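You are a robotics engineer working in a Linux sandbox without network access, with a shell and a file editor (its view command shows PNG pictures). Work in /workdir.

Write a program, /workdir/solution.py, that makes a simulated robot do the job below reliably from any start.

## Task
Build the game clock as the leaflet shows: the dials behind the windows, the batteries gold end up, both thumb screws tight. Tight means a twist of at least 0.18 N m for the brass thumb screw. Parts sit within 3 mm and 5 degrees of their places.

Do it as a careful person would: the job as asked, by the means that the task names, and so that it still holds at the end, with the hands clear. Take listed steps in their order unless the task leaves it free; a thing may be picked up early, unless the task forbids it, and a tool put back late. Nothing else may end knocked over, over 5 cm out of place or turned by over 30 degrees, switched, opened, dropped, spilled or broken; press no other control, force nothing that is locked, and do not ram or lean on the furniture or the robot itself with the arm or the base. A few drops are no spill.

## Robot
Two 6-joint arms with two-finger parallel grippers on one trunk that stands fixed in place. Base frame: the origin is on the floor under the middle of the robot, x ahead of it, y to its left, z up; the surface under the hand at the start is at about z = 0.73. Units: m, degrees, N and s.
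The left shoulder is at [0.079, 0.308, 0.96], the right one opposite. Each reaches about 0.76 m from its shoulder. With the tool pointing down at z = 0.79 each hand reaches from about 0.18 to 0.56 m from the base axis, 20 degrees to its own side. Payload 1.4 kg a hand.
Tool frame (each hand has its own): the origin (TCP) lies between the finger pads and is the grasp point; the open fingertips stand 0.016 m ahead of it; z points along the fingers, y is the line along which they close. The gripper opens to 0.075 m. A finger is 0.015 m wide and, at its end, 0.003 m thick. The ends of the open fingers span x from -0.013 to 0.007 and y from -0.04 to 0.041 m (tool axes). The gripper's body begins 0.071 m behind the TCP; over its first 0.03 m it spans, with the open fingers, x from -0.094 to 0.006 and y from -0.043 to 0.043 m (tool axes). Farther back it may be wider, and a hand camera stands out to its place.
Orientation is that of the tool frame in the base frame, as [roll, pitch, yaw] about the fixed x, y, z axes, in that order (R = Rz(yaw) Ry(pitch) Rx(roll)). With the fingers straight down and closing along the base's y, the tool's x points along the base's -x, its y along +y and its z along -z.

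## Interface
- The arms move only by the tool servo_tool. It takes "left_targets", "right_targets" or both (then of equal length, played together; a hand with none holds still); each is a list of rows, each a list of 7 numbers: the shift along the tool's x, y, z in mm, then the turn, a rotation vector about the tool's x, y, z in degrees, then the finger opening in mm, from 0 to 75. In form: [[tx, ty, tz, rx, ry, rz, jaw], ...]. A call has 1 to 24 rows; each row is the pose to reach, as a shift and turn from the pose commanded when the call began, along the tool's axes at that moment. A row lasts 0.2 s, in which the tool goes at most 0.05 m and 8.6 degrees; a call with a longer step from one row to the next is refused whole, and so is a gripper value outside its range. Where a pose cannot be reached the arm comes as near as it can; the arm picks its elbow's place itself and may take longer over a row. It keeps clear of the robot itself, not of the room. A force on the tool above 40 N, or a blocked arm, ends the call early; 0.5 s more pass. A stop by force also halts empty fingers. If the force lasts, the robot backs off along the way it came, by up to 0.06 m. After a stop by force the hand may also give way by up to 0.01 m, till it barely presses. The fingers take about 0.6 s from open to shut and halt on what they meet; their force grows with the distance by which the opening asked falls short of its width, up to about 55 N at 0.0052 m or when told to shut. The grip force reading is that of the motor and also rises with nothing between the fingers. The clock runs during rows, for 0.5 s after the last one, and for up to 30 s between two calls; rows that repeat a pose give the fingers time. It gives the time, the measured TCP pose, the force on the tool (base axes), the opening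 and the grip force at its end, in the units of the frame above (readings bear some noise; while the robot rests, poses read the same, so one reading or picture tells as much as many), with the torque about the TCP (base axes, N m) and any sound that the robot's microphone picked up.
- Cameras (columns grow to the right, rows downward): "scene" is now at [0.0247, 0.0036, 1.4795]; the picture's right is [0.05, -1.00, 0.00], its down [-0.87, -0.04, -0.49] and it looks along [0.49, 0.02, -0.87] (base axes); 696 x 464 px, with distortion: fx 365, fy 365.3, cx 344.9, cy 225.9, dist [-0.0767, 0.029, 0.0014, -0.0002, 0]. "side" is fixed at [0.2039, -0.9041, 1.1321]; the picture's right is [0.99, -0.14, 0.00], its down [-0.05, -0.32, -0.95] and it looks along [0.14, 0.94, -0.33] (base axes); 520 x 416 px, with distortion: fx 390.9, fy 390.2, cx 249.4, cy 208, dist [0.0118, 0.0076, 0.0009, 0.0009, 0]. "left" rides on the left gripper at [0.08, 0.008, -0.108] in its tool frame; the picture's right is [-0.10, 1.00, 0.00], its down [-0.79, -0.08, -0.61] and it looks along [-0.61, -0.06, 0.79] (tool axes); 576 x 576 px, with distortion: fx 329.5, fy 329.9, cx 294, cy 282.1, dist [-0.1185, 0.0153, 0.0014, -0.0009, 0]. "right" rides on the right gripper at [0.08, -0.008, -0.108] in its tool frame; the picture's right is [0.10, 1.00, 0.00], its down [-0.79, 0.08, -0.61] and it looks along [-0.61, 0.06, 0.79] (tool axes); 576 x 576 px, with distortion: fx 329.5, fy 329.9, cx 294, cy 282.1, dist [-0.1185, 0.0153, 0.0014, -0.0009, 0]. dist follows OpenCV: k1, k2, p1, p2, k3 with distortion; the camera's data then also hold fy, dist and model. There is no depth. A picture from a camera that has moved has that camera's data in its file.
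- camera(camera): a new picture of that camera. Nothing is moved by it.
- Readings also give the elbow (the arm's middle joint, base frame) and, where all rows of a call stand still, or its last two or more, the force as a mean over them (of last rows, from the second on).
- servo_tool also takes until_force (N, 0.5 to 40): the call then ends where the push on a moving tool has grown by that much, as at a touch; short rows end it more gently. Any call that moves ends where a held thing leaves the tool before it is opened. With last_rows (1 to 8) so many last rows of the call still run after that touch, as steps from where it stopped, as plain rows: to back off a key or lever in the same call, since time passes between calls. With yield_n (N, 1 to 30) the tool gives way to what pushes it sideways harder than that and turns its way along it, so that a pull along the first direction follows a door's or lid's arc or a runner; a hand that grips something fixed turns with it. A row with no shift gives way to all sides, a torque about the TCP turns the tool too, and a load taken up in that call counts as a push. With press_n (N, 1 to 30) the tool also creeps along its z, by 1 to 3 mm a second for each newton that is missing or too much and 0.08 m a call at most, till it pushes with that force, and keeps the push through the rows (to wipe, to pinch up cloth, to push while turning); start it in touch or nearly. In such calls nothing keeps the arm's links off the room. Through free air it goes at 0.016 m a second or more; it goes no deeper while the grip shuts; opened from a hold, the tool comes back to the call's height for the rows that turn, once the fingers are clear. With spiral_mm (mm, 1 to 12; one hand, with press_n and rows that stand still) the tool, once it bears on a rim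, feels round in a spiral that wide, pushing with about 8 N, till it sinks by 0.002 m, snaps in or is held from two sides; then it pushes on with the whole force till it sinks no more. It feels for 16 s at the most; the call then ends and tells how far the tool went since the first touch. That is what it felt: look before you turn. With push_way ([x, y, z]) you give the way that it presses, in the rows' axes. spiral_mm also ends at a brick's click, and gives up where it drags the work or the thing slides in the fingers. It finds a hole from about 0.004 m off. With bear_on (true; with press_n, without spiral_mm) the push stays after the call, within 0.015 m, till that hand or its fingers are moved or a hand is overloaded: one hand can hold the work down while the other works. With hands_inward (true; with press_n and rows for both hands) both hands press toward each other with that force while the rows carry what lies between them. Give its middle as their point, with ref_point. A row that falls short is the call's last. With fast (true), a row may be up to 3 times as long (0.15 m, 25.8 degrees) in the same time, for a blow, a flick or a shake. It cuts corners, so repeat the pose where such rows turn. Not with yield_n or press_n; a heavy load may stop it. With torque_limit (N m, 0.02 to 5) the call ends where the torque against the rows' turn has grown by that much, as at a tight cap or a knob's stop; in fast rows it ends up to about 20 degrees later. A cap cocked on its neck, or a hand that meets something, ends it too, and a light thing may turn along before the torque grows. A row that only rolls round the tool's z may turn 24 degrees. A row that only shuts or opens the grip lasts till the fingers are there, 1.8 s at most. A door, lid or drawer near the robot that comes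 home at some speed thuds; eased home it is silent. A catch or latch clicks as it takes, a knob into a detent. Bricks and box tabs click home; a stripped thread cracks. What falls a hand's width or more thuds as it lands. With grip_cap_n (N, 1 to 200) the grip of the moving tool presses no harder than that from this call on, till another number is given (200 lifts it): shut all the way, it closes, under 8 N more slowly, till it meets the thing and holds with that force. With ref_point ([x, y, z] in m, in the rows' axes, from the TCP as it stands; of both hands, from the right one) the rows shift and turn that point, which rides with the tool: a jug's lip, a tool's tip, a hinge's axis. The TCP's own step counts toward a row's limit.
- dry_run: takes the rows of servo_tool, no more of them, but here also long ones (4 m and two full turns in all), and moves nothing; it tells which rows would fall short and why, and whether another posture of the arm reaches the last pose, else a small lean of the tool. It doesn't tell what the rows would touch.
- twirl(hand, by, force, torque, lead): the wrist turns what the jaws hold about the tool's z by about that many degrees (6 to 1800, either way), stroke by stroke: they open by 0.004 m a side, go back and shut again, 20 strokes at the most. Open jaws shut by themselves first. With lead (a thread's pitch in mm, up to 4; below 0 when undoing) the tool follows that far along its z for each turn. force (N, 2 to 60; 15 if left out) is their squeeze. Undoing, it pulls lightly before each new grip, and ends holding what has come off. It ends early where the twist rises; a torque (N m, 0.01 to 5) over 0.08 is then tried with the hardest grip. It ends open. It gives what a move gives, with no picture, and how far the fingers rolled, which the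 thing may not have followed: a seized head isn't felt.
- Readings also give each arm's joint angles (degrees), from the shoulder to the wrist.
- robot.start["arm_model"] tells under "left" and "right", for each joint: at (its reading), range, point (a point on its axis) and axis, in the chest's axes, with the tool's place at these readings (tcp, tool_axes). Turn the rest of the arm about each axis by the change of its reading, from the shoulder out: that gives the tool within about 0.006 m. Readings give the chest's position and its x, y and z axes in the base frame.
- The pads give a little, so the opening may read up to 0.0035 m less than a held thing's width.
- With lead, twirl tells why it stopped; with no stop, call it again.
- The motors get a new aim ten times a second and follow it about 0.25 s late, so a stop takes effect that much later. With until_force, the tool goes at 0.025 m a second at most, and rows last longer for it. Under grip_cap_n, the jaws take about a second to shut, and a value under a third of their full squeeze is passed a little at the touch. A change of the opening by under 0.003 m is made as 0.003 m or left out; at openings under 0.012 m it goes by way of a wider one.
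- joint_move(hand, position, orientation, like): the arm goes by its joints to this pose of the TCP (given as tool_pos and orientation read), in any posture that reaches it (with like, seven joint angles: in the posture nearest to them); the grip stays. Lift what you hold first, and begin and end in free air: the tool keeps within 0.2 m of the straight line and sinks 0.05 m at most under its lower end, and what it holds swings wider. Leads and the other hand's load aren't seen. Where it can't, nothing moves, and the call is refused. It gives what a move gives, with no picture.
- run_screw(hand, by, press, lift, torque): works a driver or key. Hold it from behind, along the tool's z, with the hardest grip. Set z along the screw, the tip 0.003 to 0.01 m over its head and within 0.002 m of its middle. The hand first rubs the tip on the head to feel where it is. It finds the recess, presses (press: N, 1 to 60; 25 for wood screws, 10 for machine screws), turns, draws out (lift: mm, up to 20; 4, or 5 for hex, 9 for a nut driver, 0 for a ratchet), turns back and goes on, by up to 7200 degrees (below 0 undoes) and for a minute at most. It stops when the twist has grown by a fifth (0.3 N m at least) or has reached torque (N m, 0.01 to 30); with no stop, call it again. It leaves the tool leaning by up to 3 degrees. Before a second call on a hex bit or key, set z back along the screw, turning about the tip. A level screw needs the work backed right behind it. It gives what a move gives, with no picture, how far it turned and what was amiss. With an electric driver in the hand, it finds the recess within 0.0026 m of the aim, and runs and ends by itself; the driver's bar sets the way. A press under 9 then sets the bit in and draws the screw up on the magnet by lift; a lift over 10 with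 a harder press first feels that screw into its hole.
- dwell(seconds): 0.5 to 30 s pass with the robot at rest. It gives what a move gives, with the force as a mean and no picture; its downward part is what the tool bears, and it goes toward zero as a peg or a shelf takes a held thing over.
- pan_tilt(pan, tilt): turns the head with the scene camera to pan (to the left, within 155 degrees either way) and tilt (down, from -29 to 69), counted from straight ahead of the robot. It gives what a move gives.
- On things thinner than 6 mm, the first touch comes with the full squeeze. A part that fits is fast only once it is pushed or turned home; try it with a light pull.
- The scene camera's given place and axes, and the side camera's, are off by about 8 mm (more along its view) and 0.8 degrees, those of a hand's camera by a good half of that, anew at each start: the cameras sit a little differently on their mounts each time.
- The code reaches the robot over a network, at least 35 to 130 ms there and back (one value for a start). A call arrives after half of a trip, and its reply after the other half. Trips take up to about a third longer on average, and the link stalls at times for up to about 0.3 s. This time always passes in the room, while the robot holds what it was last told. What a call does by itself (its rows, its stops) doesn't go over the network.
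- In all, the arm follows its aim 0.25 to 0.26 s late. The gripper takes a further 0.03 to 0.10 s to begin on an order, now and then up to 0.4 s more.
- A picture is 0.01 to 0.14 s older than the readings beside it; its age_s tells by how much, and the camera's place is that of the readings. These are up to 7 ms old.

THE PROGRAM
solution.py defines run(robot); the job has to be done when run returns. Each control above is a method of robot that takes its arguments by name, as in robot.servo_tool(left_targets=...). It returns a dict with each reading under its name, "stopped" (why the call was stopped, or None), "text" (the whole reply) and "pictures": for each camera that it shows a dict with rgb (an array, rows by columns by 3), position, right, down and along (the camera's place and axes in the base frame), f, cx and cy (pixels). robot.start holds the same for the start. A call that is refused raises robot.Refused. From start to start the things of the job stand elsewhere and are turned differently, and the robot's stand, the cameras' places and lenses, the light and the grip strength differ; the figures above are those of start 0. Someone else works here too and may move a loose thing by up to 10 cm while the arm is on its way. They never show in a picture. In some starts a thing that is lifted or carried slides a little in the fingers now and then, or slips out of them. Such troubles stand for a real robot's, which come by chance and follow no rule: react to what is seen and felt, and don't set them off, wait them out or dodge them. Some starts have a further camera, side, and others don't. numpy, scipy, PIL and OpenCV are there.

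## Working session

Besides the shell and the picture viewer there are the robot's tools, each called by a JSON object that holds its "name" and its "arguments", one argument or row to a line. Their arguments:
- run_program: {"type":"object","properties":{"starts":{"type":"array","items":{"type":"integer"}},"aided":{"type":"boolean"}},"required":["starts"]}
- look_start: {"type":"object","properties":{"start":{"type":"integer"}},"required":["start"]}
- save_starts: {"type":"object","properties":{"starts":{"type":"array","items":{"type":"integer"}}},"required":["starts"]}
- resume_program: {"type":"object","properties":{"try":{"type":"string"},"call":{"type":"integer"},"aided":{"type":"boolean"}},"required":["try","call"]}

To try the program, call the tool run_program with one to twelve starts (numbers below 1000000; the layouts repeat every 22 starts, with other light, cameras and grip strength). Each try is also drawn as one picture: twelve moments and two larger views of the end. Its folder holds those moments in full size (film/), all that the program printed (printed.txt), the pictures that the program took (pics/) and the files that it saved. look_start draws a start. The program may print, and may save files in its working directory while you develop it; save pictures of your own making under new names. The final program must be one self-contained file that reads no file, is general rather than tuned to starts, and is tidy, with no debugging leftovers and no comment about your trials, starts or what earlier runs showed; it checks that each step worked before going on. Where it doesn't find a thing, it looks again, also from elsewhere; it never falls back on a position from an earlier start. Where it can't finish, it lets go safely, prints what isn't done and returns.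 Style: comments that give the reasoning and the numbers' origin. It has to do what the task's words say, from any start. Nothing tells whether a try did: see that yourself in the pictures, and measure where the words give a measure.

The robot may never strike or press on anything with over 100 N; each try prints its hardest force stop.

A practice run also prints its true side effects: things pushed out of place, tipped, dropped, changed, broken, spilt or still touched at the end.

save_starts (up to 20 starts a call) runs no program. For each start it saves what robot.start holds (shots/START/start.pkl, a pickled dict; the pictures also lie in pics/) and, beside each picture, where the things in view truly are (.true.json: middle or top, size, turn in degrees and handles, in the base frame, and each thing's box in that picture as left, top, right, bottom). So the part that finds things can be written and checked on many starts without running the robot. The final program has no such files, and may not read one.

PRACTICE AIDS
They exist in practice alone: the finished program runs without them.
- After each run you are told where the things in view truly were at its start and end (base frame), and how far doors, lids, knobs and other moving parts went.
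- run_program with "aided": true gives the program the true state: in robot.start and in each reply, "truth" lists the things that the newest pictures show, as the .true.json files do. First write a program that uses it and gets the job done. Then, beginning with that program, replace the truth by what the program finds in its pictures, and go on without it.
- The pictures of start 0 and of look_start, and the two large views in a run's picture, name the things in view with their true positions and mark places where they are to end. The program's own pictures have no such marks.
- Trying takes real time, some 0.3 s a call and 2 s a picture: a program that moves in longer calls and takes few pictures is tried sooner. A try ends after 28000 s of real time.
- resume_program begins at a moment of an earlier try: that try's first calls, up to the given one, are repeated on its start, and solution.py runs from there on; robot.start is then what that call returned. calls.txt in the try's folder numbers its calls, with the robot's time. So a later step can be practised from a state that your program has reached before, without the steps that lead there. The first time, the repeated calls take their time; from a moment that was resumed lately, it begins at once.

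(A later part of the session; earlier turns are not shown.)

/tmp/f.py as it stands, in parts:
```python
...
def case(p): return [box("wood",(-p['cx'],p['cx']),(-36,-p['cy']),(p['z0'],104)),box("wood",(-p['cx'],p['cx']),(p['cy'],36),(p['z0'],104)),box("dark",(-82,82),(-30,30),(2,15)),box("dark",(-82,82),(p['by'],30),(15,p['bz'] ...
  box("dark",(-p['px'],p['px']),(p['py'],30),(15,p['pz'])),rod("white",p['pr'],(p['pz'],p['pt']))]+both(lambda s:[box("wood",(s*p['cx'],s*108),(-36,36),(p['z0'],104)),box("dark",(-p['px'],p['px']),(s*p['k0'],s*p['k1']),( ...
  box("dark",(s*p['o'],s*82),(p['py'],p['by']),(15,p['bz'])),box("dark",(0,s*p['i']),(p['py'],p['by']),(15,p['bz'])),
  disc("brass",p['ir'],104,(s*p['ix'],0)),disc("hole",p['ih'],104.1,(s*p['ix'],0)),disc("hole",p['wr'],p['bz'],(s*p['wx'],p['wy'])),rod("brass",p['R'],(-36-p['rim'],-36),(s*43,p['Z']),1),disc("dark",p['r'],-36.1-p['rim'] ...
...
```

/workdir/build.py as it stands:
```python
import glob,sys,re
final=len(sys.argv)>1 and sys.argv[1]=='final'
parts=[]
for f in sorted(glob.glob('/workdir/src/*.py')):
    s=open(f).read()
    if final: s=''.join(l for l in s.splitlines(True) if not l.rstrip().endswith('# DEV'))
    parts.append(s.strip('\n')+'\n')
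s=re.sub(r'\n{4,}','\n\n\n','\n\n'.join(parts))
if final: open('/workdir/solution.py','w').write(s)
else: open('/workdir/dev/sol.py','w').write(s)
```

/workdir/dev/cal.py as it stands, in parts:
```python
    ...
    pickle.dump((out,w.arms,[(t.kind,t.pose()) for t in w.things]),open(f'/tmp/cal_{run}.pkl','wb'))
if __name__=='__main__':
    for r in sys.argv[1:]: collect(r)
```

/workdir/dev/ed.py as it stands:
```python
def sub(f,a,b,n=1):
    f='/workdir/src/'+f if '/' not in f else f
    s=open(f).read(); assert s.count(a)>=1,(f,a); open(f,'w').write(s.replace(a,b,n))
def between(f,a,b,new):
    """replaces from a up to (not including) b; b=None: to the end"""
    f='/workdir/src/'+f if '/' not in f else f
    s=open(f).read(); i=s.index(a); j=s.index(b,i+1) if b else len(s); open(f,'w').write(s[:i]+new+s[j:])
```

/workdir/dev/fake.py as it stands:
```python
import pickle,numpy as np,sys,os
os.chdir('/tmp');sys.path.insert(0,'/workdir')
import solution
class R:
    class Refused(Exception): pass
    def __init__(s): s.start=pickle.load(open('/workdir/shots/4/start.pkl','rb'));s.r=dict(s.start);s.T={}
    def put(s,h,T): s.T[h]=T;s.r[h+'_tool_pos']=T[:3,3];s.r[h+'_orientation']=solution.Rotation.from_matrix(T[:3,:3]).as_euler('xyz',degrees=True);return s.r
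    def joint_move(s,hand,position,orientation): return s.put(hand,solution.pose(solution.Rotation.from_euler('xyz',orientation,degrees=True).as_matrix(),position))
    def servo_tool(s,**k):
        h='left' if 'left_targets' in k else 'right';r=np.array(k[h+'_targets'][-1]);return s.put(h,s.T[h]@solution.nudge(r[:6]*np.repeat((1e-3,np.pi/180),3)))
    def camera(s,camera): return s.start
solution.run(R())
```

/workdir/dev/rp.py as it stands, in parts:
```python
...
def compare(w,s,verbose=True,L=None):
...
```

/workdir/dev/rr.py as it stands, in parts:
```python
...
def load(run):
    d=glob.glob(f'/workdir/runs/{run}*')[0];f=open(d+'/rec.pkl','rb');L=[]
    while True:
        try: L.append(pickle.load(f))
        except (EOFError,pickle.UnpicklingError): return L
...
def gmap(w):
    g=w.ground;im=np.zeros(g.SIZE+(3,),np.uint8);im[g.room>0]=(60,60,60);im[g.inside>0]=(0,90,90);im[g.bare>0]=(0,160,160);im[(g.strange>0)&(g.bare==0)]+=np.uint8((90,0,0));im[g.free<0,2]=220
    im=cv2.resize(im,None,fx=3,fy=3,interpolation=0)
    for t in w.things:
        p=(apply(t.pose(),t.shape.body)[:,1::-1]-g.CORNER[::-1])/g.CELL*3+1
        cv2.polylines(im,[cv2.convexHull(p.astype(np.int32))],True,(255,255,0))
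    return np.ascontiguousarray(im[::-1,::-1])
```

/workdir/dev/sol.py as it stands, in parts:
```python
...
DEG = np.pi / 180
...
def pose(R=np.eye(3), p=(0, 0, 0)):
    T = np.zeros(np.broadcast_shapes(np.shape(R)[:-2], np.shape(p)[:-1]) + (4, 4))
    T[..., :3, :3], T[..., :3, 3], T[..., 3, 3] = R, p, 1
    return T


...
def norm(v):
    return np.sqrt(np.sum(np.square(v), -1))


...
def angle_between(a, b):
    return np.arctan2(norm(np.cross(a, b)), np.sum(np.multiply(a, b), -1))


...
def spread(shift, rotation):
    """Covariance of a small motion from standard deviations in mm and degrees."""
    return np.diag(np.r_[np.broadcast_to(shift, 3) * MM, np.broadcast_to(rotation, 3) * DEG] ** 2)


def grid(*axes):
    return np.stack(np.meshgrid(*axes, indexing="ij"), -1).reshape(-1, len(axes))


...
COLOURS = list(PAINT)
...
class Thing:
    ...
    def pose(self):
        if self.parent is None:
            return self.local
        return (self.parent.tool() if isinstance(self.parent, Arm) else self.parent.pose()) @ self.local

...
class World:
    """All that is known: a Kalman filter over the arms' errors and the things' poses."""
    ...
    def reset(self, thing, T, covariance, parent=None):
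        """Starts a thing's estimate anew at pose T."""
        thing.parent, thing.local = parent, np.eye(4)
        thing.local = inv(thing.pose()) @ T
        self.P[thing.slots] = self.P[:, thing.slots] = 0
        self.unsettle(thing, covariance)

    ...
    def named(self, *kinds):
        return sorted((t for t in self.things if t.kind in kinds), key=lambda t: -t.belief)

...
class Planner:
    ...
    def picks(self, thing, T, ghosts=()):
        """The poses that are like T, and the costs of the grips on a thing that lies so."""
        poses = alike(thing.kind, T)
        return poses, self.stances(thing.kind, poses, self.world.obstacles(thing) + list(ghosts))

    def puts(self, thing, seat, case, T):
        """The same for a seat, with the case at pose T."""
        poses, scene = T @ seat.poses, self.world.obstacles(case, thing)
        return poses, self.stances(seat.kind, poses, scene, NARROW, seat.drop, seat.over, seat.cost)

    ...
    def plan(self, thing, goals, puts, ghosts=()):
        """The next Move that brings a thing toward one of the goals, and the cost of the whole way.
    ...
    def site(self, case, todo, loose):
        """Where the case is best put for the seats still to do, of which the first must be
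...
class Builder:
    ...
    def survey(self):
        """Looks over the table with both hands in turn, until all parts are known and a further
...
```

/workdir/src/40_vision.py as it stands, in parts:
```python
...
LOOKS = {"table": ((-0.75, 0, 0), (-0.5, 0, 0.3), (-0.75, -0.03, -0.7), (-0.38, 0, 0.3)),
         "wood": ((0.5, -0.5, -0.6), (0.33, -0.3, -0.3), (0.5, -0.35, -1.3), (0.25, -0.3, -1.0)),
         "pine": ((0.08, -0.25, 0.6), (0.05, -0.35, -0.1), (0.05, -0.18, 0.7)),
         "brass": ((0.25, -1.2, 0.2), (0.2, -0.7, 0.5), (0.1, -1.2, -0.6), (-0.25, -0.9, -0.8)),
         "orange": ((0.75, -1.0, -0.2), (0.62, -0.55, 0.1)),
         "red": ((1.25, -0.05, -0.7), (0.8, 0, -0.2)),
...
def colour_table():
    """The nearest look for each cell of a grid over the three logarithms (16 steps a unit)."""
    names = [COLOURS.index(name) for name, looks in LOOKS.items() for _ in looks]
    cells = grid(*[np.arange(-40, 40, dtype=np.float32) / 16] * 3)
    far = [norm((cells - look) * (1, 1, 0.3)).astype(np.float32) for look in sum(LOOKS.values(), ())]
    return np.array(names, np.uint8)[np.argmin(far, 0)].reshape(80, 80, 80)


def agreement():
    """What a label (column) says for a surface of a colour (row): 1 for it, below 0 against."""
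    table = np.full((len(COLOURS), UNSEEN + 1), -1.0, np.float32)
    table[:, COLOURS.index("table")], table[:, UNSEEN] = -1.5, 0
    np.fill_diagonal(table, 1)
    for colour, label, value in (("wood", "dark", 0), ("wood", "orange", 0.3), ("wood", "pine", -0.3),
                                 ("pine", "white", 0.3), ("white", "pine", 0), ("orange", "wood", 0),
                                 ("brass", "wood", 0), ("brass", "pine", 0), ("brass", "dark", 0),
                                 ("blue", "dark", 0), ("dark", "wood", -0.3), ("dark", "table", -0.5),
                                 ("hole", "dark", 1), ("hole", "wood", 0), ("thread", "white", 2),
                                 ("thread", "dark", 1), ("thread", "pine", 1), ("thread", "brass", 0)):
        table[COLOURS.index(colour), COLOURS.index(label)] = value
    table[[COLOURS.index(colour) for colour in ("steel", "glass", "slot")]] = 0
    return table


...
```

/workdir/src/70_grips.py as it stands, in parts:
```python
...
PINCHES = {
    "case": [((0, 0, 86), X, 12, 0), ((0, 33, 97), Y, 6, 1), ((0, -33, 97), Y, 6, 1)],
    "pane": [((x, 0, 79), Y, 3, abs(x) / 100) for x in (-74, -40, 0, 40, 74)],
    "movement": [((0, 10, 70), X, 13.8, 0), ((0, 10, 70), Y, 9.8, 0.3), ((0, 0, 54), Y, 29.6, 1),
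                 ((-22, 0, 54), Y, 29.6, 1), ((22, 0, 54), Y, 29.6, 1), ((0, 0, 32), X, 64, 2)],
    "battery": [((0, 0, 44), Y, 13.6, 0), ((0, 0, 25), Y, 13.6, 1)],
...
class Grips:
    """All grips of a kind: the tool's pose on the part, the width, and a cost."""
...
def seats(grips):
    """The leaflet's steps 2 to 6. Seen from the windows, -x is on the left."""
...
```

```bash
cd /workdir/dev; python - <<'E'
from ed import *
between('40_vision.py','    names = [COLOURS.index(name) for name, looks','def agreement','''    looks = np.array(sum(LOOKS.values(), ()))
    names = np.array([COLOURS.index(name) for name in LOOKS for _ in LOOKS[name]], np.uint8)
    ticks = np.arange(-40, 40) / 16
    return np.array([names[norm((grid([red], ticks, ticks)[:, None] - looks) * (1, 1, 0.3)).argmin(1)]
                     for red in ticks]).reshape(80, 80, 80)


''')
sub('70_grips.py','''"movement": [((0, 10, 70), X, 13.8, 0), ((0, 10, 70), Y, 9.8, 0.3),''','''"movement": [((0, 10, 70.5), X, 13.8, 0), ((0, 10, 70.5), Y, 9.8, 0.3),''')
E
cd ..; python build.py; cd dev; python - <<'E'
import resource,time
m=lambda t:print(t,resource.getrusage(0).ru_maxrss//1024,'%.1f'%time.process_time())
from rr import *
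m('imp')
S=pickle.load(open('/workdir/shots/4/start.pkl','rb'));w=World(S);m('w')
G={k:Grips(k) for k in PINCHES};m('g')
ss=seats(G);m('s')
for s in ss[1:2]:
    f=np.isfinite(s.drop);tools=s.poses[:,None]@G[s.kind].tool;th=angle_between(tools[...,:3,2],-Z)/DEG
    print(s.kind,f.sum(),[(int(round(t)),int(1000*s.drop[f&(abs(th-t)<1)].min()),int((f&(abs(th-t)<1)).sum())) for t in np.unique(th[f].round())])
E
python fake.py
```

```text
imp 88 1.1
w 90 1.1
g 125 1.7
s 165 9.5
movement 48 [(0, 0, 8), (10, 0, 16), (20, 0, 8), (30, 0, 8), (40, 0, 8)]
checkpoint survey call 109
42 {'case', 'black plunger', 'battery', 'top', 'white plunger', 'screw', 'movement', 'pane', 'rocker'} t 57 cpu 75 224
```

{"name": "run_program", "arguments": {
  "starts": [0,1,2,3,4,5,6,7,8,9,10]
}}

```text
start 0: the program ran to its end; ended at 223 s after 87 calls; force stops 0; side effects: none; picture: runs/017_start0/film.png
truly, at the start (base frame, m): wooden clock case middle [0.52, -0.025, 0.782], turned -93.0 degrees; clear dial pane middle [0.498, 0.262, 0.778], turned -110.0 degrees; clock movement middle [0.393, 0.336, 0.768], turned -1.0 degrees; blue battery middle [0.491, 0.139, 0.755], turned 164.0 degrees; black clock plunger middle [0.336, 0.451, 0.75], turned -176.0 degrees; clock movement middle [0.55, -0.243, 0.768], turned 63.0 degrees; blue battery middle [0.243, -0.35, 0.755], turned -173.0 degrees; white clock plunger middle [0.35, -0.141, 0.75], turned 53.0 degrees; orange rocker bar middle [0.277, 0.116, 0.734], turned 38.0 degrees; wooden clock top middle [0.661, -0.282, 0.745], turned -98.0 degrees; brass thumb screw middle [0.382, 0.117, 0.739], turned -160.0 degrees; brass thumb screw middle [0.427, -0.243, 0.739], turned -70.0 degrees; small parts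 holder middle [0.31, -0.33, 0.741], turned -90.0 degrees; small parts holder middle [0.31, 0.27, 0.741], turned -90.0 degrees; rocker rest middle [0.345, -0.03, 0.736], turned -90.0 degrees; pane holder middle [0.498, 0.261, 0.74], turned -110.0 degrees
truly, at the end (base frame, m): wooden clock case middle [0.52, -0.025, 0.782], turned -93.0 degrees; clear dial pane middle [0.498, 0.262, 0.778], turned -110.0 degrees; clock movement middle [0.393, 0.336, 0.768], turned -1.0 degrees; blue battery middle [0.491, 0.139, 0.755], turned 164.0 degrees; black clock plunger middle [0.336, 0.451, 0.75], turned -176.0 degrees; clock movement middle [0.55, -0.243, 0.768], turned 63.0 degrees; blue battery middle [0.243, -0.35, 0.755], turned -173.0 degrees; white clock plunger middle [0.35, -0.141, 0.75], turned 53.0 degrees; orange rocker bar middle [0.277, 0.116, 0.734], turned 38.0 degrees; wooden clock top middle [0.661, -0.282, 0.745], turned -98.0 degrees; brass thumb screw middle [0.382, 0.117, 0.739], turned -160.0 degrees; brass thumb screw middle [0.427, -0.243, 0.739], turned -70.0 degrees; small parts holder middle [0.31, -0.33, 0.741], turned -90.0 degrees; small parts holder middle [0.31, 0.27, 0.741], turned -90.0 degrees
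checkpoint survey call 87
34 set() t 239 cpu 43 210

start 1: the program ran to its end; ended at 154 s after 57 calls; force stops 0; side effects: none; picture: runs/017_start1/film.png
truly, at the start (base frame, m): wooden clock case middle [0.631, -0.053, 0.782], turned -97.0 degrees; clear dial pane middle [0.535, 0.236, 0.778], turned -95.0 degrees; clock movement middle [0.46, 0.304, 0.768], turned -105.0 degrees; blue battery middle [0.471, 0.049, 0.755], turned -71.0 degrees; black clock plunger middle [0.447, 0.503, 0.75], turned 54.0 degrees; clock movement middle [0.439, -0.462, 0.768], turned 77.0 degrees; blue battery middle [0.348, -0.138, 0.755], turned -77.0 degrees; white clock plunger middle [0.491, -0.012, 0.75], turned -121.0 degrees; orange rocker bar middle [0.54, -0.303, 0.734], turned -114.0 degrees; wooden clock top middle [0.669, -0.347, 0.745], turned -92.0 degrees; brass thumb screw middle [0.326, 0.119, 0.739], turned 149.0 degrees; brass thumb screw middle [0.4, -0.156, 0.739], turned -175.0 degrees; small parts holder middle [0.36, 0.27, 0.741], turned -90.0 degrees; small parts holder middle [0.36, -0.33, 0.741], turned -90.0 degrees; rocker rest middle [0.395, -0.03, 0.736], turned -90.0 degrees; pane holder middle [0.536, 0.236, 0.74], turned -95.0 degrees
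truly, at the end (base frame, m): wooden clock case middle [0.631, -0.053, 0.782], turned -97.0 degrees; clear dial pane middle [0.535, 0.236, 0.778], turned -95.0 degrees; clock movement middle [0.46, 0.304, 0.768], turned -105.0 degrees; blue battery middle [0.471, 0.049, 0.755], turned -71.0 degrees; black clock plunger middle [0.447, 0.503, 0.75], turned 54.0 degrees; clock movement middle [0.439, -0.462, 0.768], turned 77.0 degrees; blue battery middle [0.348, -0.138, 0.755], turned -77.0 degrees; white clock plunger middle [0.491, -0.012, 0.75], turned -121.0 degrees; orange rocker bar middle [0.54, -0.303, 0.734], turned -114.0 degrees; wooden clock top middle [0.669, -0.347, 0.745], turned -92.0 degrees; brass thumb screw middle [0.326, 0.119, 0.739], turned 149.0 degrees; brass thumb screw middle [0.4, -0.156, 0.739], turned -175.0 degrees; pane holder middle [0.536, 0.236, 0.74], turned -95.0 degrees; rocker rest middle [0.395, -0.03, 0.736], turned -90.0 degrees; small parts holder middle [0.36, 0.27, 0.741], turned -90.0 degrees; small parts holder middle [0.36, -0.33, 0.741], turned -90.0 degrees
checkpoint survey call 57
22 set() t 169 cpu 31 208

start 2: the program ran to its end; ended at 124 s after 47 calls; force stops 0; side effects: none; picture: runs/017_start2/film.png
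truly, at the start (base frame, m): wooden clock case middle [0.491, -0.005, 0.782], turned 82.0 degrees; clear dial pane middle [0.597, 0.231, 0.778], turned -98.0 degrees; clock movement middle [0.432, 0.211, 0.768], turned 138.0 degrees; blue battery middle [0.411, 0.299, 0.755], turned -49.0 degrees; black clock plunger middle [0.28, 0.056, 0.75], turned -44.0 degrees; clock movement middle [0.594, -0.107, 0.768], turned -137.0 degrees; blue battery middle [0.358, 0.193, 0.755], turned 47.0 degrees; white clock plunger middle [0.429, -0.163, 0.75], turned 105.0 degrees; orange rocker bar middle [0.348, -0.117, 0.734], turned -144.0 degrees; wooden clock top middle [0.502, -0.321, 0.745], turned -92.0 degrees; brass thumb screw middle [0.4, 0.387, 0.739], turned -77.0 degrees; brass thumb screw middle [0.363, -0.334, 0.739], turned -150.0 degrees; small parts holder middle [0.31, 0.32, 0.741], turned -90.0 degrees; rocker rest middle [0.345, 0.02, 0.736], turned -90.0 degrees; small parts holder middle [0.31, -0.28, 0.741], turned -90.0 degrees; pane holder middle [0.598, 0.231, 0.74], turned -98.0 degrees
truly, at the end (base frame, m): wooden clock case middle [0.491, -0.005, 0.782], turned 82.0 degrees; clear dial pane middle [0.597, 0.231, 0.778], turned -98.0 degrees; clock movement middle [0.432, 0.211, 0.768], turned 138.0 degrees; blue battery middle [0.411, 0.299, 0.755], turned -49.0 degrees; black clock plunger middle [0.28, 0.056, 0.75], turned -44.0 degrees; clock movement middle [0.594, -0.107, 0.768], turned -137.0 degrees; blue battery middle [0.358, 0.193, 0.755], turned 47.0 degrees; white clock plunger middle [0.429, -0.163, 0.75], turned 105.0 degrees; orange rocker bar middle [0.348, -0.117, 0.734], turned -144.0 degrees; wooden clock top middle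 [0.502, -0.321, 0.745], turned -92.0 degrees; brass thumb screw middle [0.4, 0.387, 0.739], turned -77.0 degrees; brass thumb screw middle [0.363, -0.334, 0.739], turned -150.0 degrees; rocker rest middle [0.345, 0.02, 0.736], turned -90.0 degrees; small parts holder middle [0.31, 0.32, 0.741], turned -90.0 degrees; game clock leaflet middle [0.761, 0.082, 0.863], turned -93.0 degrees; pane holder middle [0.598, 0.231, 0.74], turned -98.0 degrees
checkpoint survey call 47
18 set() t 143 cpu 29 213

start 3: the program ran to its end; ended at 283 s after 106 calls; force stops 0; side effects: none; picture: runs/017_start3/film.png
truly, at the start (base frame, m): wooden clock case middle [0.508, 0.263, 0.782], turned -171.0 degrees; clear dial pane middle [0.525, 0.548, 0.778], turned -84.0 degrees; clock movement middle [0.214, 0.256, 0.768], turned 139.0 degrees; blue battery middle [0.263, 0.435, 0.755], turned 70.0 degrees; black clock plunger middle [0.364, 0.335, 0.75], turned 86.0 degrees; clock movement middle [0.314, -0.222, 0.768], turned -97.0 degrees; blue battery middle [0.364, 0.251, 0.755], turned -81.0 degrees; white clock plunger middle [0.213, 0.031, 0.75], turned -130.0 degrees; orange rocker bar middle [0.282, 0.126, 0.734], turned -109.0 degrees; wooden clock top middle [0.502, 0.055, 0.745], turned 52.0 degrees; brass thumb screw middle [0.343, 0.517, 0.739], turned -139.0 degrees; brass thumb screw middle [0.347, 0.009, 0.739], turned 133.0 degrees; small parts holder middle [0.26, -0.03, 0.741], turned -90.0 degrees; rocker rest middle [0.295, 0.27, 0.736], turned -90.0 degrees; small parts holder middle [0.26, 0.57, 0.741], turned -90.0 degrees
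truly, at the end (base frame, m): wooden clock case middle [0.508, 0.263, 0.782], turned -171.0 degrees; clear dial pane middle [0.525, 0.548, 0.778], turned -84.0 degrees; clock movement middle [0.214, 0.256, 0.768], turned 139.0 degrees; blue battery middle [0.263, 0.435, 0.755], turned 70.0 degrees; black clock plunger middle [0.364, 0.335, 0.75], turned 86.0 degrees; clock movement middle [0.314, -0.222, 0.768], turned -97.0 degrees; blue battery middle [0.364, 0.251, 0.755], turned -81.0 degrees; white clock plunger middle [0.213, 0.031, 0.75], turned -130.0 degrees; orange rocker bar middle [0.282, 0.126, 0.734], turned -109.0 degrees; wooden clock top middle [0.502, 0.055, 0.745], turned 52.0 degrees; brass thumb screw middle [0.343, 0.517, 0.739], turned -139.0 degrees; brass thumb screw middle [0.347, 0.009, 0.739], turned 133.0 degrees; small parts holder middle [0.26, 0.57, 0.741], turned -90.0 degrees; rocker rest middle [0.295, 0.27, 0.736], turned -90.0 degrees
checkpoint survey call 106
42 {'battery', 'movement'} t 278 cpu 58 208

start 4: the program ran to its end; ended at 200 s after 77 calls; force stops 0; side effects: none; picture: runs/017_start4/film.png
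truly, at the start (base frame, m): wooden clock case middle [0.49, 0.108, 0.782], turned -91.0 degrees; clear dial pane middle [0.512, 0.359, 0.778], turned -95.0 degrees; clock movement middle [0.32, 0.229, 0.768], turned -27.0 degrees; blue battery middle [0.249, 0.305, 0.755], turned -123.0 degrees; black clock plunger middle [0.581, 0.224, 0.75], turned -90.0 degrees; clock movement middle [0.589, -0.026, 0.768], turned -131.0 degrees; blue battery middle [0.56, 0.104, 0.755], turned -31.0 degrees; white clock plunger middle [0.401, -0.19, 0.75], turned 169.0 degrees; orange rocker bar middle [0.277, 0.084, 0.734], turned 117.0 degrees; wooden clock top middle [0.509, -0.229, 0.745], turned -90.0 degrees; brass thumb screw middle [0.405, 0.265, 0.739], turned 79.0 degrees; brass thumb screw middle [0.605, -0.164, 0.739], turned -30.0 degrees; rocker rest middle [0.345, 0.07, 0.736], turned -90.0 degrees; small parts holder middle [0.31, -0.23, 0.741], turned -90.0 degrees; small parts holder middle [0.31, 0.37, 0.741], turned -90.0 degrees; pane holder middle [0.513, 0.359, 0.74], turned -95.0 degrees
truly, at the end (base frame, m): wooden clock case middle [0.49, 0.108, 0.782], turned -91.0 degrees; clear dial pane middle [0.512, 0.359, 0.778], turned -95.0 degrees; clock movement middle [0.32, 0.229, 0.768], turned -27.0 degrees; blue battery middle [0.249, 0.305, 0.755], turned -123.0 degrees; black clock plunger middle [0.581, 0.224, 0.75], turned -90.0 degrees; clock movement middle [0.589, -0.026, 0.768], turned -131.0 degrees; blue battery middle [0.56, 0.104, 0.755], turned -31.0 degrees; white clock plunger middle [0.401, -0.19, 0.75], turned 169.0 degrees; orange rocker bar middle [0.277, 0.084, 0.734], turned 117.0 degrees; wooden clock top middle [0.509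, -0.229, 0.745], turned -90.0 degrees; brass thumb screw middle [0.405, 0.265, 0.739], turned 79.0 degrees; brass thumb screw middle [0.605, -0.164, 0.739], turned -30.0 degrees; game clock leaflet middle [0.759, 0.088, 0.863], turned -90.0 degrees; pane holder middle [0.513, 0.359, 0.74], turned -95.0 degrees; small parts holder middle [0.31, -0.23, 0.741], turned -90.0 degrees; rocker rest middle [0.345, 0.07, 0.736], turned -90.0 degrees
checkpoint survey call 77
30 set() t 210 cpu 39 215

start 5: the program ran to its end; ended at 271 s after 104 calls; force stops 0; side effects: none; picture: runs/017_start5/film.png
truly, at the start (base frame, m): wooden clock case middle [0.561, 0.127, 0.782], turned 104.0 degrees; clear dial pane middle [0.623, 0.365, 0.778], turned -92.0 degrees; clock movement middle [0.433, 0.594, 0.768], turned -3.0 degrees; blue battery middle [0.505, 0.269, 0.755], turned -180.0 degrees; black clock plunger middle [0.56, 0.307, 0.75], turned 124.0 degrees; clock movement middle [0.503, -0.136, 0.768], turned -43.0 degrees; blue battery middle [0.458, -0.235, 0.755], turned 179.0 degrees; white clock plunger middle [0.354, -0.03, 0.75], turned 41.0 degrees; orange rocker bar middle [0.405, 0.26, 0.734], turned -40.0 degrees; wooden clock top middle [0.731, -0.146, 0.745], turned 91.0 degrees; brass thumb screw middle [0.358, 0.397, 0.739], turned -100.0 degrees; brass thumb screw middle [0.365, -0.165, 0.739], turned -76.0 degrees; small parts holder middle [0.41, -0.18, 0.741], turned -90.0 degrees; small parts holder middle [0.41, 0.42, 0.741], turned -90.0 degrees; rocker rest middle [0.445, 0.12, 0.736], turned -90.0 degrees; pane holder middle [0.624, 0.365, 0.74], turned -92.0 degrees
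truly, at the end (base frame, m): wooden clock case middle [0.561, 0.127, 0.782], turned 104.0 degrees; clear dial pane middle [0.623, 0.365, 0.778], turned -92.0 degrees; clock movement middle [0.433, 0.594, 0.768], turned -3.0 degrees; blue battery middle [0.505, 0.269, 0.755], turned -180.0 degrees; black clock plunger middle [0.56, 0.307, 0.75], turned 124.0 degrees; clock movement middle [0.503, -0.136, 0.768], turned -43.0 degrees; blue battery middle [0.458, -0.235, 0.755], turned 179.0 degrees; white clock plunger middle [0.354, -0.03, 0.75], turned 41.0 degrees; orange rocker bar middle [0.405, 0.26, 0.734], turned -40.0 degrees; wooden clock top middle [0.731, -0.146, 0.745], turned 91.0 degrees; brass thumb screw middle [0.358, 0.397, 0.739], turned -100.0 degrees; brass thumb screw middle [0.365, -0.165, 0.739], turned -76.0 degrees; small parts holder middle [0.41, -0.18, 0.741], turned -90.0 degrees; small parts holder middle [0.41, 0.42, 0.741], turned -90.0 degrees
checkpoint survey call 104
42 {'pane'} t 269 cpu 53 218

start 6: the program ran to its end; ended at 308 s after 112 calls; force stops 0; side effects: none; picture: runs/017_start6/film.png
truly, at the start (base frame, m): wooden clock case middle [0.54, 0.12, 0.782], turned -91.0 degrees; clear dial pane middle [0.467, 0.401, 0.778], turned -86.0 degrees; clock movement middle [0.635, 0.216, 0.768], turned -99.0 degrees; blue battery middle [0.475, 0.064, 0.759], turned -97.0 degrees; black clock plunger middle [0.316, 0.214, 0.75], turned -179.0 degrees; clock movement middle [0.47, -0.116, 0.768], turned 113.0 degrees; blue battery middle [0.548, -0.29, 0.755], turned 50.0 degrees; white clock plunger middle [0.34, -0.372, 0.75], turned 6.0 degrees; orange rocker bar middle [0.375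, 0.032, 0.734], turned -53.0 degrees; wooden clock top middle [0.622, -0.158, 0.745], turned -139.0 degrees; brass thumb screw middle [0.488, 0.273, 0.739], turned 36.0 degrees; brass thumb screw middle [0.479, -0.017, 0.739], turned 18.0 degrees; small parts holder middle [0.36, -0.18, 0.741], turned -90.0 degrees; rocker rest middle [0.463, 0.062, 0.736], turned -89.0 degrees; small parts holder middle [0.36, 0.42, 0.741], turned -90.0 degrees; pane holder middle [0.468, 0.401, 0.74], turned -86.0 degrees
truly, at the end (base frame, m): wooden clock case middle [0.54, 0.12, 0.782], turned -91.0 degrees; clear dial pane middle [0.467, 0.401, 0.778], turned -86.0 degrees; clock movement middle [0.635, 0.216, 0.768], turned -99.0 degrees; blue battery middle [0.475, 0.064, 0.759], turned -97.0 degrees; black clock plunger middle [0.316, 0.214, 0.75], turned -179.0 degrees; clock movement middle [0.47, -0.116, 0.768], turned 113.0 degrees; blue battery middle [0.548, -0.29, 0.755], turned 50.0 degrees; white clock plunger middle [0.34, -0.372, 0.75], turned 6.0 degrees; orange rocker bar middle [0.375, 0.032, 0.734], turned -53.0 degrees; wooden clock top middle [0.622, -0.158, 0.745], turned -139.0 degrees; brass thumb screw middle [0.488, 0.273, 0.739], turned 36.0 degrees; brass thumb screw middle [0.479, -0.017, 0.739], turned 18.0 degrees; small parts holder middle [0.36, -0.18, 0.741], turned -90.0 degrees; small parts holder middle [0.36, 0.42, 0.741], turned -90.0 degrees; pane holder middle [0.468, 0.401, 0.74], turned -86.0 degrees
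checkpoint survey call 112
42 {'battery'} t 290 cpu 51 218

start 7: the program ran to its end; ended at 124 s after 47 calls; force stops 0; side effects: none; picture: runs/017_start7/film.png
truly, at the start (base frame, m): wooden clock case middle [0.502, -0.073, 0.782], turned 88.0 degrees; clear dial pane middle [0.601, 0.165, 0.778], turned -100.0 degrees; clock movement middle [0.502, 0.143, 0.768], turned -144.0 degrees; blue battery middle [0.5, 0.205, 0.755], turned 158.0 degrees; black clock plunger middle [0.249, 0.252, 0.75], turned 102.0 degrees; clock movement middle [0.417, -0.492, 0.768], turned -155.0 degrees; blue battery middle [0.325, -0.211, 0.755], turned -165.0 degrees; white clock plunger middle [0.553, -0.225, 0.75], turned -8.0 degrees; orange rocker bar middle [0.38, -0.021, 0.744], turned -8.0 degrees; wooden clock top middle [0.558, -0.342, 0.745], turned 17.0 degrees; brass thumb screw middle [0.296, 0.046, 0.739], turned 63.0 degrees; brass thumb screw middle [0.372, -0.261, 0.739], turned -131.0 degrees; small parts holder middle [0.31, -0.38, 0.741], turned -90.0 degrees; rocker rest middle [0.374, 0.028, 0.736], turned -75.0 degrees; small parts holder middle [0.31, 0.22, 0.741], turned -90.0 degrees; pane holder middle [0.601, 0.165, 0.74], turned -100.0 degrees
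truly, at the end (base frame, m): wooden clock case middle [0.502, -0.073, 0.782], turned 88.0 degrees; clear dial pane middle [0.601, 0.165, 0.778], turned -100.0 degrees; clock movement middle [0.502, 0.143, 0.768], turned -144.0 degrees; blue battery middle [0.5, 0.205, 0.755], turned 158.0 degrees; black clock plunger middle [0.249, 0.252, 0.75], turned 102.0 degrees; clock movement middle [0.417, -0.492, 0.768], turned -155.0 degrees; blue battery middle [0.325, -0.211, 0.755], turned -165.0 degrees; white clock plunger middle [0.553, -0.225, 0.75], turned -8.0 degrees; orange rocker bar middle [0.38, -0.021, 0.744], turned -8.0 degrees; wooden clock top middle [0.558, -0.342, 0.745], turned 17.0 degrees; brass thumb screw middle [0.296, 0.046, 0.739], turned 63.0 degrees; brass thumb screw middle [0.372, -0.261, 0.739], turned -131.0 degrees; small parts holder middle [0.31, 0.22, 0.741], turned -90.0 degrees; rocker rest middle [0.374, 0.028, 0.736], turned -75.0 degrees
checkpoint survey call 47
18 set() t 142 cpu 25 208

start 8: the program ran to its end; ended at 173 s after 68 calls; force stops 0; side effects: none; picture: runs/017_start8/film.png
truly, at the start (base frame, m): wooden clock case middle [0.511, 0.194, 0.782], turned 122.0 degrees; clear dial pane middle [0.528, 0.43, 0.778], turned -87.0 degrees; clock movement middle [0.364, 0.641, 0.768], turned 87.0 degrees; blue battery middle [0.215, 0.395, 0.755], turned -110.0 degrees; black clock plunger middle [0.355, 0.554, 0.75], turned 90.0 degrees; clock movement middle [0.478, -0.291, 0.768], turned -49.0 degrees; blue battery middle [0.215, -0.172, 0.755], turned -66.0 degrees; white clock plunger middle [0.433, -0.055, 0.75], turned 79.0 degrees; orange rocker bar middle [0.329, 0.005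, 0.734], turned -18.0 degrees; wooden clock top middle [0.522, -0.08, 0.745], turned -84.0 degrees; brass thumb screw middle [0.37, 0.309, 0.739], turned 111.0 degrees; brass thumb screw middle [0.232, -0.106, 0.739], turned 103.0 degrees; rocker rest middle [0.295, 0.17, 0.736], turned -90.0 degrees; small parts holder middle [0.27, -0.16, 0.741], turned -87.0 degrees; small parts holder middle [0.26, 0.47, 0.741], turned -90.0 degrees; pane holder middle [0.529, 0.43, 0.74], turned -87.0 degrees
truly, at the end (base frame, m): wooden clock case middle [0.511, 0.194, 0.782], turned 122.0 degrees; clear dial pane middle [0.528, 0.43, 0.778], turned -87.0 degrees; clock movement middle [0.364, 0.641, 0.768], turned 87.0 degrees; blue battery middle [0.215, 0.395, 0.755], turned -110.0 degrees; black clock plunger middle [0.355, 0.554, 0.75], turned 90.0 degrees; clock movement middle [0.478, -0.291, 0.768], turned -49.0 degrees; blue battery middle [0.215, -0.172, 0.755], turned -66.0 degrees; white clock plunger middle [0.433, -0.055, 0.75], turned 79.0 degrees; orange rocker bar middle [0.329, 0.005, 0.734], turned -18.0 degrees; wooden clock top middle [0.522, -0.08, 0.745], turned -84.0 degrees; brass thumb screw middle [0.37, 0.309, 0.739], turned 111.0 degrees; brass thumb screw middle [0.232, -0.106, 0.739], turned 103.0 degrees; small parts holder middle [0.26, 0.47, 0.741], turned -90.0 degrees; game clock leaflet middle [0.712, 0.245, 0.863], turned -89.0 degrees; small parts holder middle [0.27, -0.16, 0.741], turned -87.0 degrees; rocker rest middle [0.295, 0.17, 0.736], turned -90.0 degrees
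checkpoint survey call 68
26 set() t 196 cpu 37 211

start 9: the program ran to its end; ended at 257 s after 97 calls; force stops 0; side effects: none; picture: runs/017_start9/film.png
truly, at the start (base frame, m): wooden clock case middle [0.621, 0.017, 0.782], turned -72.0 degrees; clear dial pane middle [0.666, 0.276, 0.778], turned -99.0 degrees; clock movement middle [0.352, 0.2, 0.768], turned 4.0 degrees; blue battery middle [0.469, 0.069, 0.755], turned -21.0 degrees; black clock plunger middle [0.521, 0.443, 0.75], turned -26.0 degrees; clock movement middle [0.328, -0.132, 0.768], turned -90.0 degrees; blue battery middle [0.472, -0.247, 0.755], turned 83.0 degrees; white clock plunger middle [0.659, -0.227, 0.75], turned -143.0 degrees; orange rocker bar middle [0.47, -0.1, 0.734], turned -99.0 degrees; wooden clock top middle [0.572, -0.222, 0.745], turned -88.0 degrees; brass thumb screw middle [0.506, 0.195, 0.739], turned -159.0 degrees; brass thumb screw middle [0.489, -0.348, 0.739], turned 49.0 degrees; small parts holder middle [0.36, -0.28, 0.741], turned -90.0 degrees; small parts holder middle [0.463, 0.412, 0.741], turned -122.0 degrees; rocker rest middle [0.395, 0.02, 0.736], turned -90.0 degrees
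truly, at the end (base frame, m): wooden clock case middle [0.621, 0.017, 0.782], turned -72.0 degrees; clear dial pane middle [0.666, 0.276, 0.778], turned -99.0 degrees; clock movement middle [0.352, 0.2, 0.768], turned 4.0 degrees; blue battery middle [0.469, 0.069, 0.755], turned -21.0 degrees; black clock plunger middle [0.521, 0.443, 0.75], turned -26.0 degrees; clock movement middle [0.328, -0.132, 0.768], turned -90.0 degrees; blue battery middle [0.472, -0.247, 0.755], turned 83.0 degrees; white clock plunger middle [0.659, -0.227, 0.75], turned -143.0 degrees; orange rocker bar middle [0.47, -0.1, 0.734], turned -99.0 degrees; wooden clock top middle [0.572, -0.222, 0.745], turned -88.0 degrees; brass thumb screw middle [0.506, 0.195, 0.739], turned -159.0 degrees; brass thumb screw middle [0.489, -0.348, 0.739], turned 49.0 degrees; pane holder middle [0.666, 0.276, 0.74], turned -99.0 degrees; small parts holder middle [0.463, 0.412, 0.741], turned -122.0 degrees; rocker rest middle [0.395, 0.02, 0.736], turned -90.0 degrees; small parts holder middle [0.36, -0.28, 0.741], turned -90.0 degrees
checkpoint survey call 97
38 set() t 248 cpu 43 213

start 10: the program ran to its end; ended at 121 s after 47 calls; force stops 0; side effects: none; picture: runs/017_start10/film.png
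truly, at the start (base frame, m): wooden clock case middle [0.553, -0.079, 0.782], turned -101.0 degrees; clear dial pane middle [0.552, 0.215, 0.778], turned -86.0 degrees; clock movement middle [0.46, 0.247, 0.768], turned -37.0 degrees; blue battery middle [0.449, 0.32, 0.755], turned 82.0 degrees; black clock plunger middle [0.257, -0.156, 0.75], turned -70.0 degrees; clock movement middle [0.624, -0.325, 0.768], turned 0.0 degrees; blue battery middle [0.339, -0.185, 0.755], turned 167.0 degrees; white clock plunger middle [0.316, -0.268, 0.75], turned 30.0 degrees; orange rocker bar middle [0.455, 0.084, 0.734], turned 71.0 degrees; wooden clock top middle [0.496, -0.326, 0.745], turned -93.0 degrees; brass thumb screw middle [0.427, -0.025, 0.739], turned 18.0 degrees; brass thumb screw middle [0.417, -0.331, 0.739], turned 4.0 degrees; rocker rest middle [0.345, -0.08, 0.736], turned -90.0 degrees; small parts holder middle [0.31, 0.22, 0.741], turned -90.0 degrees; small parts holder middle [0.31, -0.38, 0.741], turned -90.0 degrees; pane holder middle [0.553, 0.215, 0.74], turned -86.0 degrees
truly, at the end (base frame, m): wooden clock case middle [0.553, -0.079, 0.782], turned -101.0 degrees; clear dial pane middle [0.552, 0.215, 0.778], turned -86.0 degrees; clock movement middle [0.46, 0.247, 0.768], turned -37.0 degrees; blue battery middle [0.449, 0.32, 0.755], turned 82.0 degrees; black clock plunger middle [0.257, -0.156, 0.75], turned -70.0 degrees; clock movement middle [0.624, -0.325, 0.768], turned 0.0 degrees; blue battery middle [0.339, -0.185, 0.755], turned 167.0 degrees; white clock plunger middle [0.316, -0.268, 0.75], turned 30.0 degrees; orange rocker bar middle [0.455, 0.084, 0.734], turned 71.0 degrees; wooden clock top middle [0.496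, -0.326, 0.745], turned -93.0 degrees; brass thumb screw middle [0.427, -0.025, 0.739], turned 18.0 degrees; brass thumb screw middle [0.417, -0.331, 0.739], turned 4.0 degrees; game clock leaflet middle [0.799, -0.199, 0.863], turned -87.0 degrees; small parts holder middle [0.31, -0.38, 0.741], turned -90.0 degrees; small parts holder middle [0.31, 0.22, 0.741], turned -90.0 degrees; rocker rest middle [0.345, -0.08, 0.736], turned -90.0 degrees
checkpoint survey call 47
18 set() t 145 cpu 28 208
```

```bash
cd /workdir/dev; cat > pl.py <<'E'
"""planner feasibility on surveyed worlds"""
from rr import *
def dry(b,verbose=True):
    w,P=b.world,b.planner;case=w.named('case')[0];loose=[t for t in w.things if t.kind in PINCHES and t.kind!='case'];out=[]
    def carry(t,goals,puts,ghosts=()):
        s=''
        for i in range(4):
            c,m=P.plan(t,*((goals,puts) if goals is not None else puts()),ghosts)
            if not np.isfinite(c): return s+'INF',None
            tool=m.start@m.tool;t2=m.goal@m.tool
            s+='%s%.1f(%d/%d) '%(m.hand.arm.name[0],c,angle_between(tool[:3,2],-Z)/DEG,angle_between(t2[:3,2],-Z)/DEG)
            w.reset(t,m.goal,spread(1,1))
            if m.end is not None or ghosts: return s,m
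        return s+'LOOP',None
    for n,seat in enumerate(P.seats):
        C=[t for t in loose if t.kind==seat.kind]
        if not C: out.append(seat.kind+' none');continue
        def cost(t): return P.plan(t,*P.puts(t,seat,case,case.pose()))[0]
        if n==0 or not np.isfinite(min(map(cost,C))):
            r=P.site(case,P.seats[n:],loose)
            if r:
                T,bl=r;out.append('site %s yaw %.0f cost %.1f (stay %.1f)'%(T[:2,3],np.degrees(np.arctan2(T[1,0],T[0,0])),P.dev[1].min(),P.dev[1][0]))
                for t in bl:
                    s=next(s for s in P.seats if s.kind==t.kind);out.append('aside '+t.kind+' '+carry(t,*P.puts(t,s,case,T),[(case.shape,T)])[0])
                out.append('case '+carry(case,*P.picks(case,T))[0])
            else: out.append('stay %.1f'%P.dev[1][0])
        t=min(C,key=cost);s,m=carry(t,None,lambda:P.puts(t,seat,case,case.pose()));out.append(seat.kind[:5]+' '+s)
        loose.remove(t);w.reset(t,case.pose()@seat.local,spread(.1,.1),case)
    return out
if __name__=='__main__':
  for r in sys.argv[1:]:
    b=pickle.load(open(f'/workdir/runs/{r}/survey.pkl','rb'))[0];s=int(r.split('start')[1]);t0=time.time()
    print(r,compare(b.world,s,False));im=gmap(b.world)
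    print('   ','| '.join(dry(b)),'%.0fs'%(time.time()-t0))
E
(python pl.py 017_start0 017_start1 017_start2 017_start3 017_start4 > /tmp/a.txt 2>&1 &  python pl.py 017_start{5,6,7,8,9,10} > /tmp/b.txt 2>&1; wait); cat /tmp/a.txt /tmp/b.txt
```

```text
017_start0 []
    site [ 0.44 -0.02] yaw -75 cost 18.6 (stay 49.3)| case r0.0(20/19) | pane l0.8(19/19) | movem l0.3(10/9) | movem r0.6(0/0) | rocke r0.6(0/0) | batte l0.9(19/20) | batte r0.9(19/20) | top r1.2(30/29) | black l0.1(9/9) | white r0.0(10/10) | screw l0.3(46/19) | screw l0.8(27/40)  19s
017_start1 ['black plunger [-2.8 -2.1 -0. ] yaw 0.0 tilt 0.0 b4']
    site [0.32 0.02] yaw -90 cost 13.9 (stay 70.1)| aside screw r4.5(7/6) | case r0.1(40/40) | pane l0.7(9/9) | movem l0.0(0/0) | movem r0.3(0/0) | rocke r0.6(0/0) | batte l0.9(19/19) | batte r0.9(19/19) | top r1.3(30/29) | black l0.0(0/0) | white r0.0(0/0) | screw r0.5(36/29) | screw r1.3(17/50)  21s
017_start2 []
    site [ 0.34 -0.08] yaw -165 cost 1014.1 (stay 1038.4)| aside rocker r5.6(0/0) | case r0.0(40/39) | pane INF| movem l1.3(29/29) | movem r5.0(39/40) l0.1(10/9) | rocke r0.6(0/0) | batte l0.9(19/19) | batte l0.9(20/19) | top r0.0(0/0) | black r0.0(0/0) | white r0.0(0/0) | screw l0.5(33/29) | screw r0.9(24/39)  27s
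017_start3 ['MISS battery', 'MISS movement', 'movement [ -8.4 -19.3  -0. ] yaw -1.4 tilt 0.0 b4', 'rocker [  2. -15.   0.] yaw -0.6 tilt 0.0 b4', 'white plunger [  1.1 -14.5  -0.1] yaw 0.0 tilt 0.0 b2']
    site [0.42 0.22] yaw 60 cost 10.1 (stay 33.7)| case l0.0(0/0) | pane l0.8(20/19) | movem l1.6(39/40) | movement none| rocke l0.6(0/0) | batte l0.5(9/9) | battery none| top l0.0(0/0) | black l0.0(0/0) | white l0.2(9/10) | screw r0.5(34/29) | screw l1.1(24/40)  16s
017_start4 ['black plunger [4.6 7.3 0. ] yaw 0.0 tilt 180.0 b4']
    site [ 0.34 -0.06] yaw -165 cost 15.8 (stay 34.2)| case l0.0(19/19) | pane l0.8(10/9) | movem l0.5(9/9) | movem l1.3(39/39) | rocke r0.6(0/0) | batte l0.9(20/19) | batte l0.9(20/19) | top r0.0(0/0) | stay 8.1| black INF| white r0.0(0/0) | screw r0.2(44/19) | screw r0.4(45/19)  27s
017_start5 ['MISS battery', 'MISS black plunger', 'MISS case', 'MISS holder', 'MISS movement', 'MISS pane', 'MISS screw', 'MISS pane holder', 'MISS top', 'FALSE case [0.55 0.15 0.78] b4', 'FALSE movement [0.39 0.61 0.77] b4', 'FALSE pane holder [0.6  0.4  0.74] b4', 'FALSE pane [0.6  0.4  0.78] b1', 'FALSE holder [0.38 0.44 0.74] b4', 'FALSE black plunger [0.54 0.34 0.75] b4', 'FALSE top [ 0.73 -0.11  0.74] b4', 'FALSE screw [0.33 0.41 0.74] b4', 'FALSE battery [0.49 0.29 0.75] b4']
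    site [0.36 0.12] yaw -90 cost 1024.5 (stay 1047.3)| case l2.4(19/19) | pane INF| movem l0.1(10/9) | movem r0.8(19/19) | rocke l1.3(20/19) | batte l0.9(20/19) | batte r0.9(20/19) | stay 15.0| top INF| black l0.0(0/0) | white l0.0(0/0) | screw l1.0(46/19) | stay 7.0| screw INF 29s
017_start6 ['MISS battery']
    site [0.36 0.  ] yaw -105 cost 13.3 (stay 48.2)| aside rocker l5.5(0/0) | case l0.0(20/19) | pane l0.7(9/9) | movem r0.4(9/9) | movem l0.9(30/29) | rocke l0.6(0/0) | batte r0.9(20/19) | battery none| top r0.9(29/29) | black l0.0(0/0) | white r0.0(0/0) | screw l0.3(44/19) | stay 7.0| screw INF 25s
017_start7 ['rocker [0.1 0.2 0.3] yaw -0.7 tilt -10.2 b4', 'screw [ 0.5  0.4 -0.2] yaw 0.0 tilt 4.5 b4']
    site [ 0.34 -0.1 ] yaw 150 cost 14.7 (stay 32.7)| case r0.0(20/19) | pane r4.1(59/59) | movem r0.3(0/0) | movem l0.1(10/10) | rocke r1.2(11/0) | batte r0.5(10/9) | batte l0.9(20/19) | top r0.1(10/10) | black l0.3(20/19) | white r0.0(0/0) | screw r2.3(10/59) | screw r4.5(21/23) l0.3(46/20)  22s
017_start8 []
    site [0.38 0.14] yaw 75 cost 16.0 (stay 35.0)| case l0.0(20/19) | pane l0.7(1/0) | movem l0.0(0/0) | movem r1.6(39/40) | rocke r5.8(9/9) l0.6(0/0) | batte l1.1(10/9) | batte l1.4(10/9) | top r0.9(30/29) | black l0.0(0/0) | white l0.0(0/0) | screw l4.6(12/13) r0.6(46/19) | stay 7.0| screw INF 34s
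017_start9 ['black plunger [ 1.2 13.6  3.5] yaw 0.0 tilt 39.5 b3', 'screw [-12.1 -16.3  -0.5] yaw 0.0 tilt -0.3 b4', 'FALSE pane holder [0.67 0.27 0.74] b4']
    site [0.4  0.12] yaw 15 cost 1016.1 (stay 1092.0)| case r0.0(50/50) | pane INF| movem l0.0(0/0) | movem l1.0(20/19) | rocke r1.3(19/19) | batte l0.5(10/9) | batte r1.8(40/39) | top r1.0(29/29) | black l1.0(47/9) | white r0.7(30/29) | screw r1.8(5/59) | screw l2.6(22/50)  14s
017_start10 []
    site [0.34 0.04] yaw 30 cost 12.4 (stay 55.6)| aside rocker l5.5(0/0) | case r0.0(40/40) | pane l0.7(10/10) | movem l0.3(0/0) | movem r1.2(30/29) | rocke l0.6(0/0) | batte l0.5(10/10) | batte r0.9(9/10) | top r0.1(10/10) | black r0.0(0/0) | white r0.1(9/10) | screw r0.4(48/20) | screw l3.0(5/59)  21s
```

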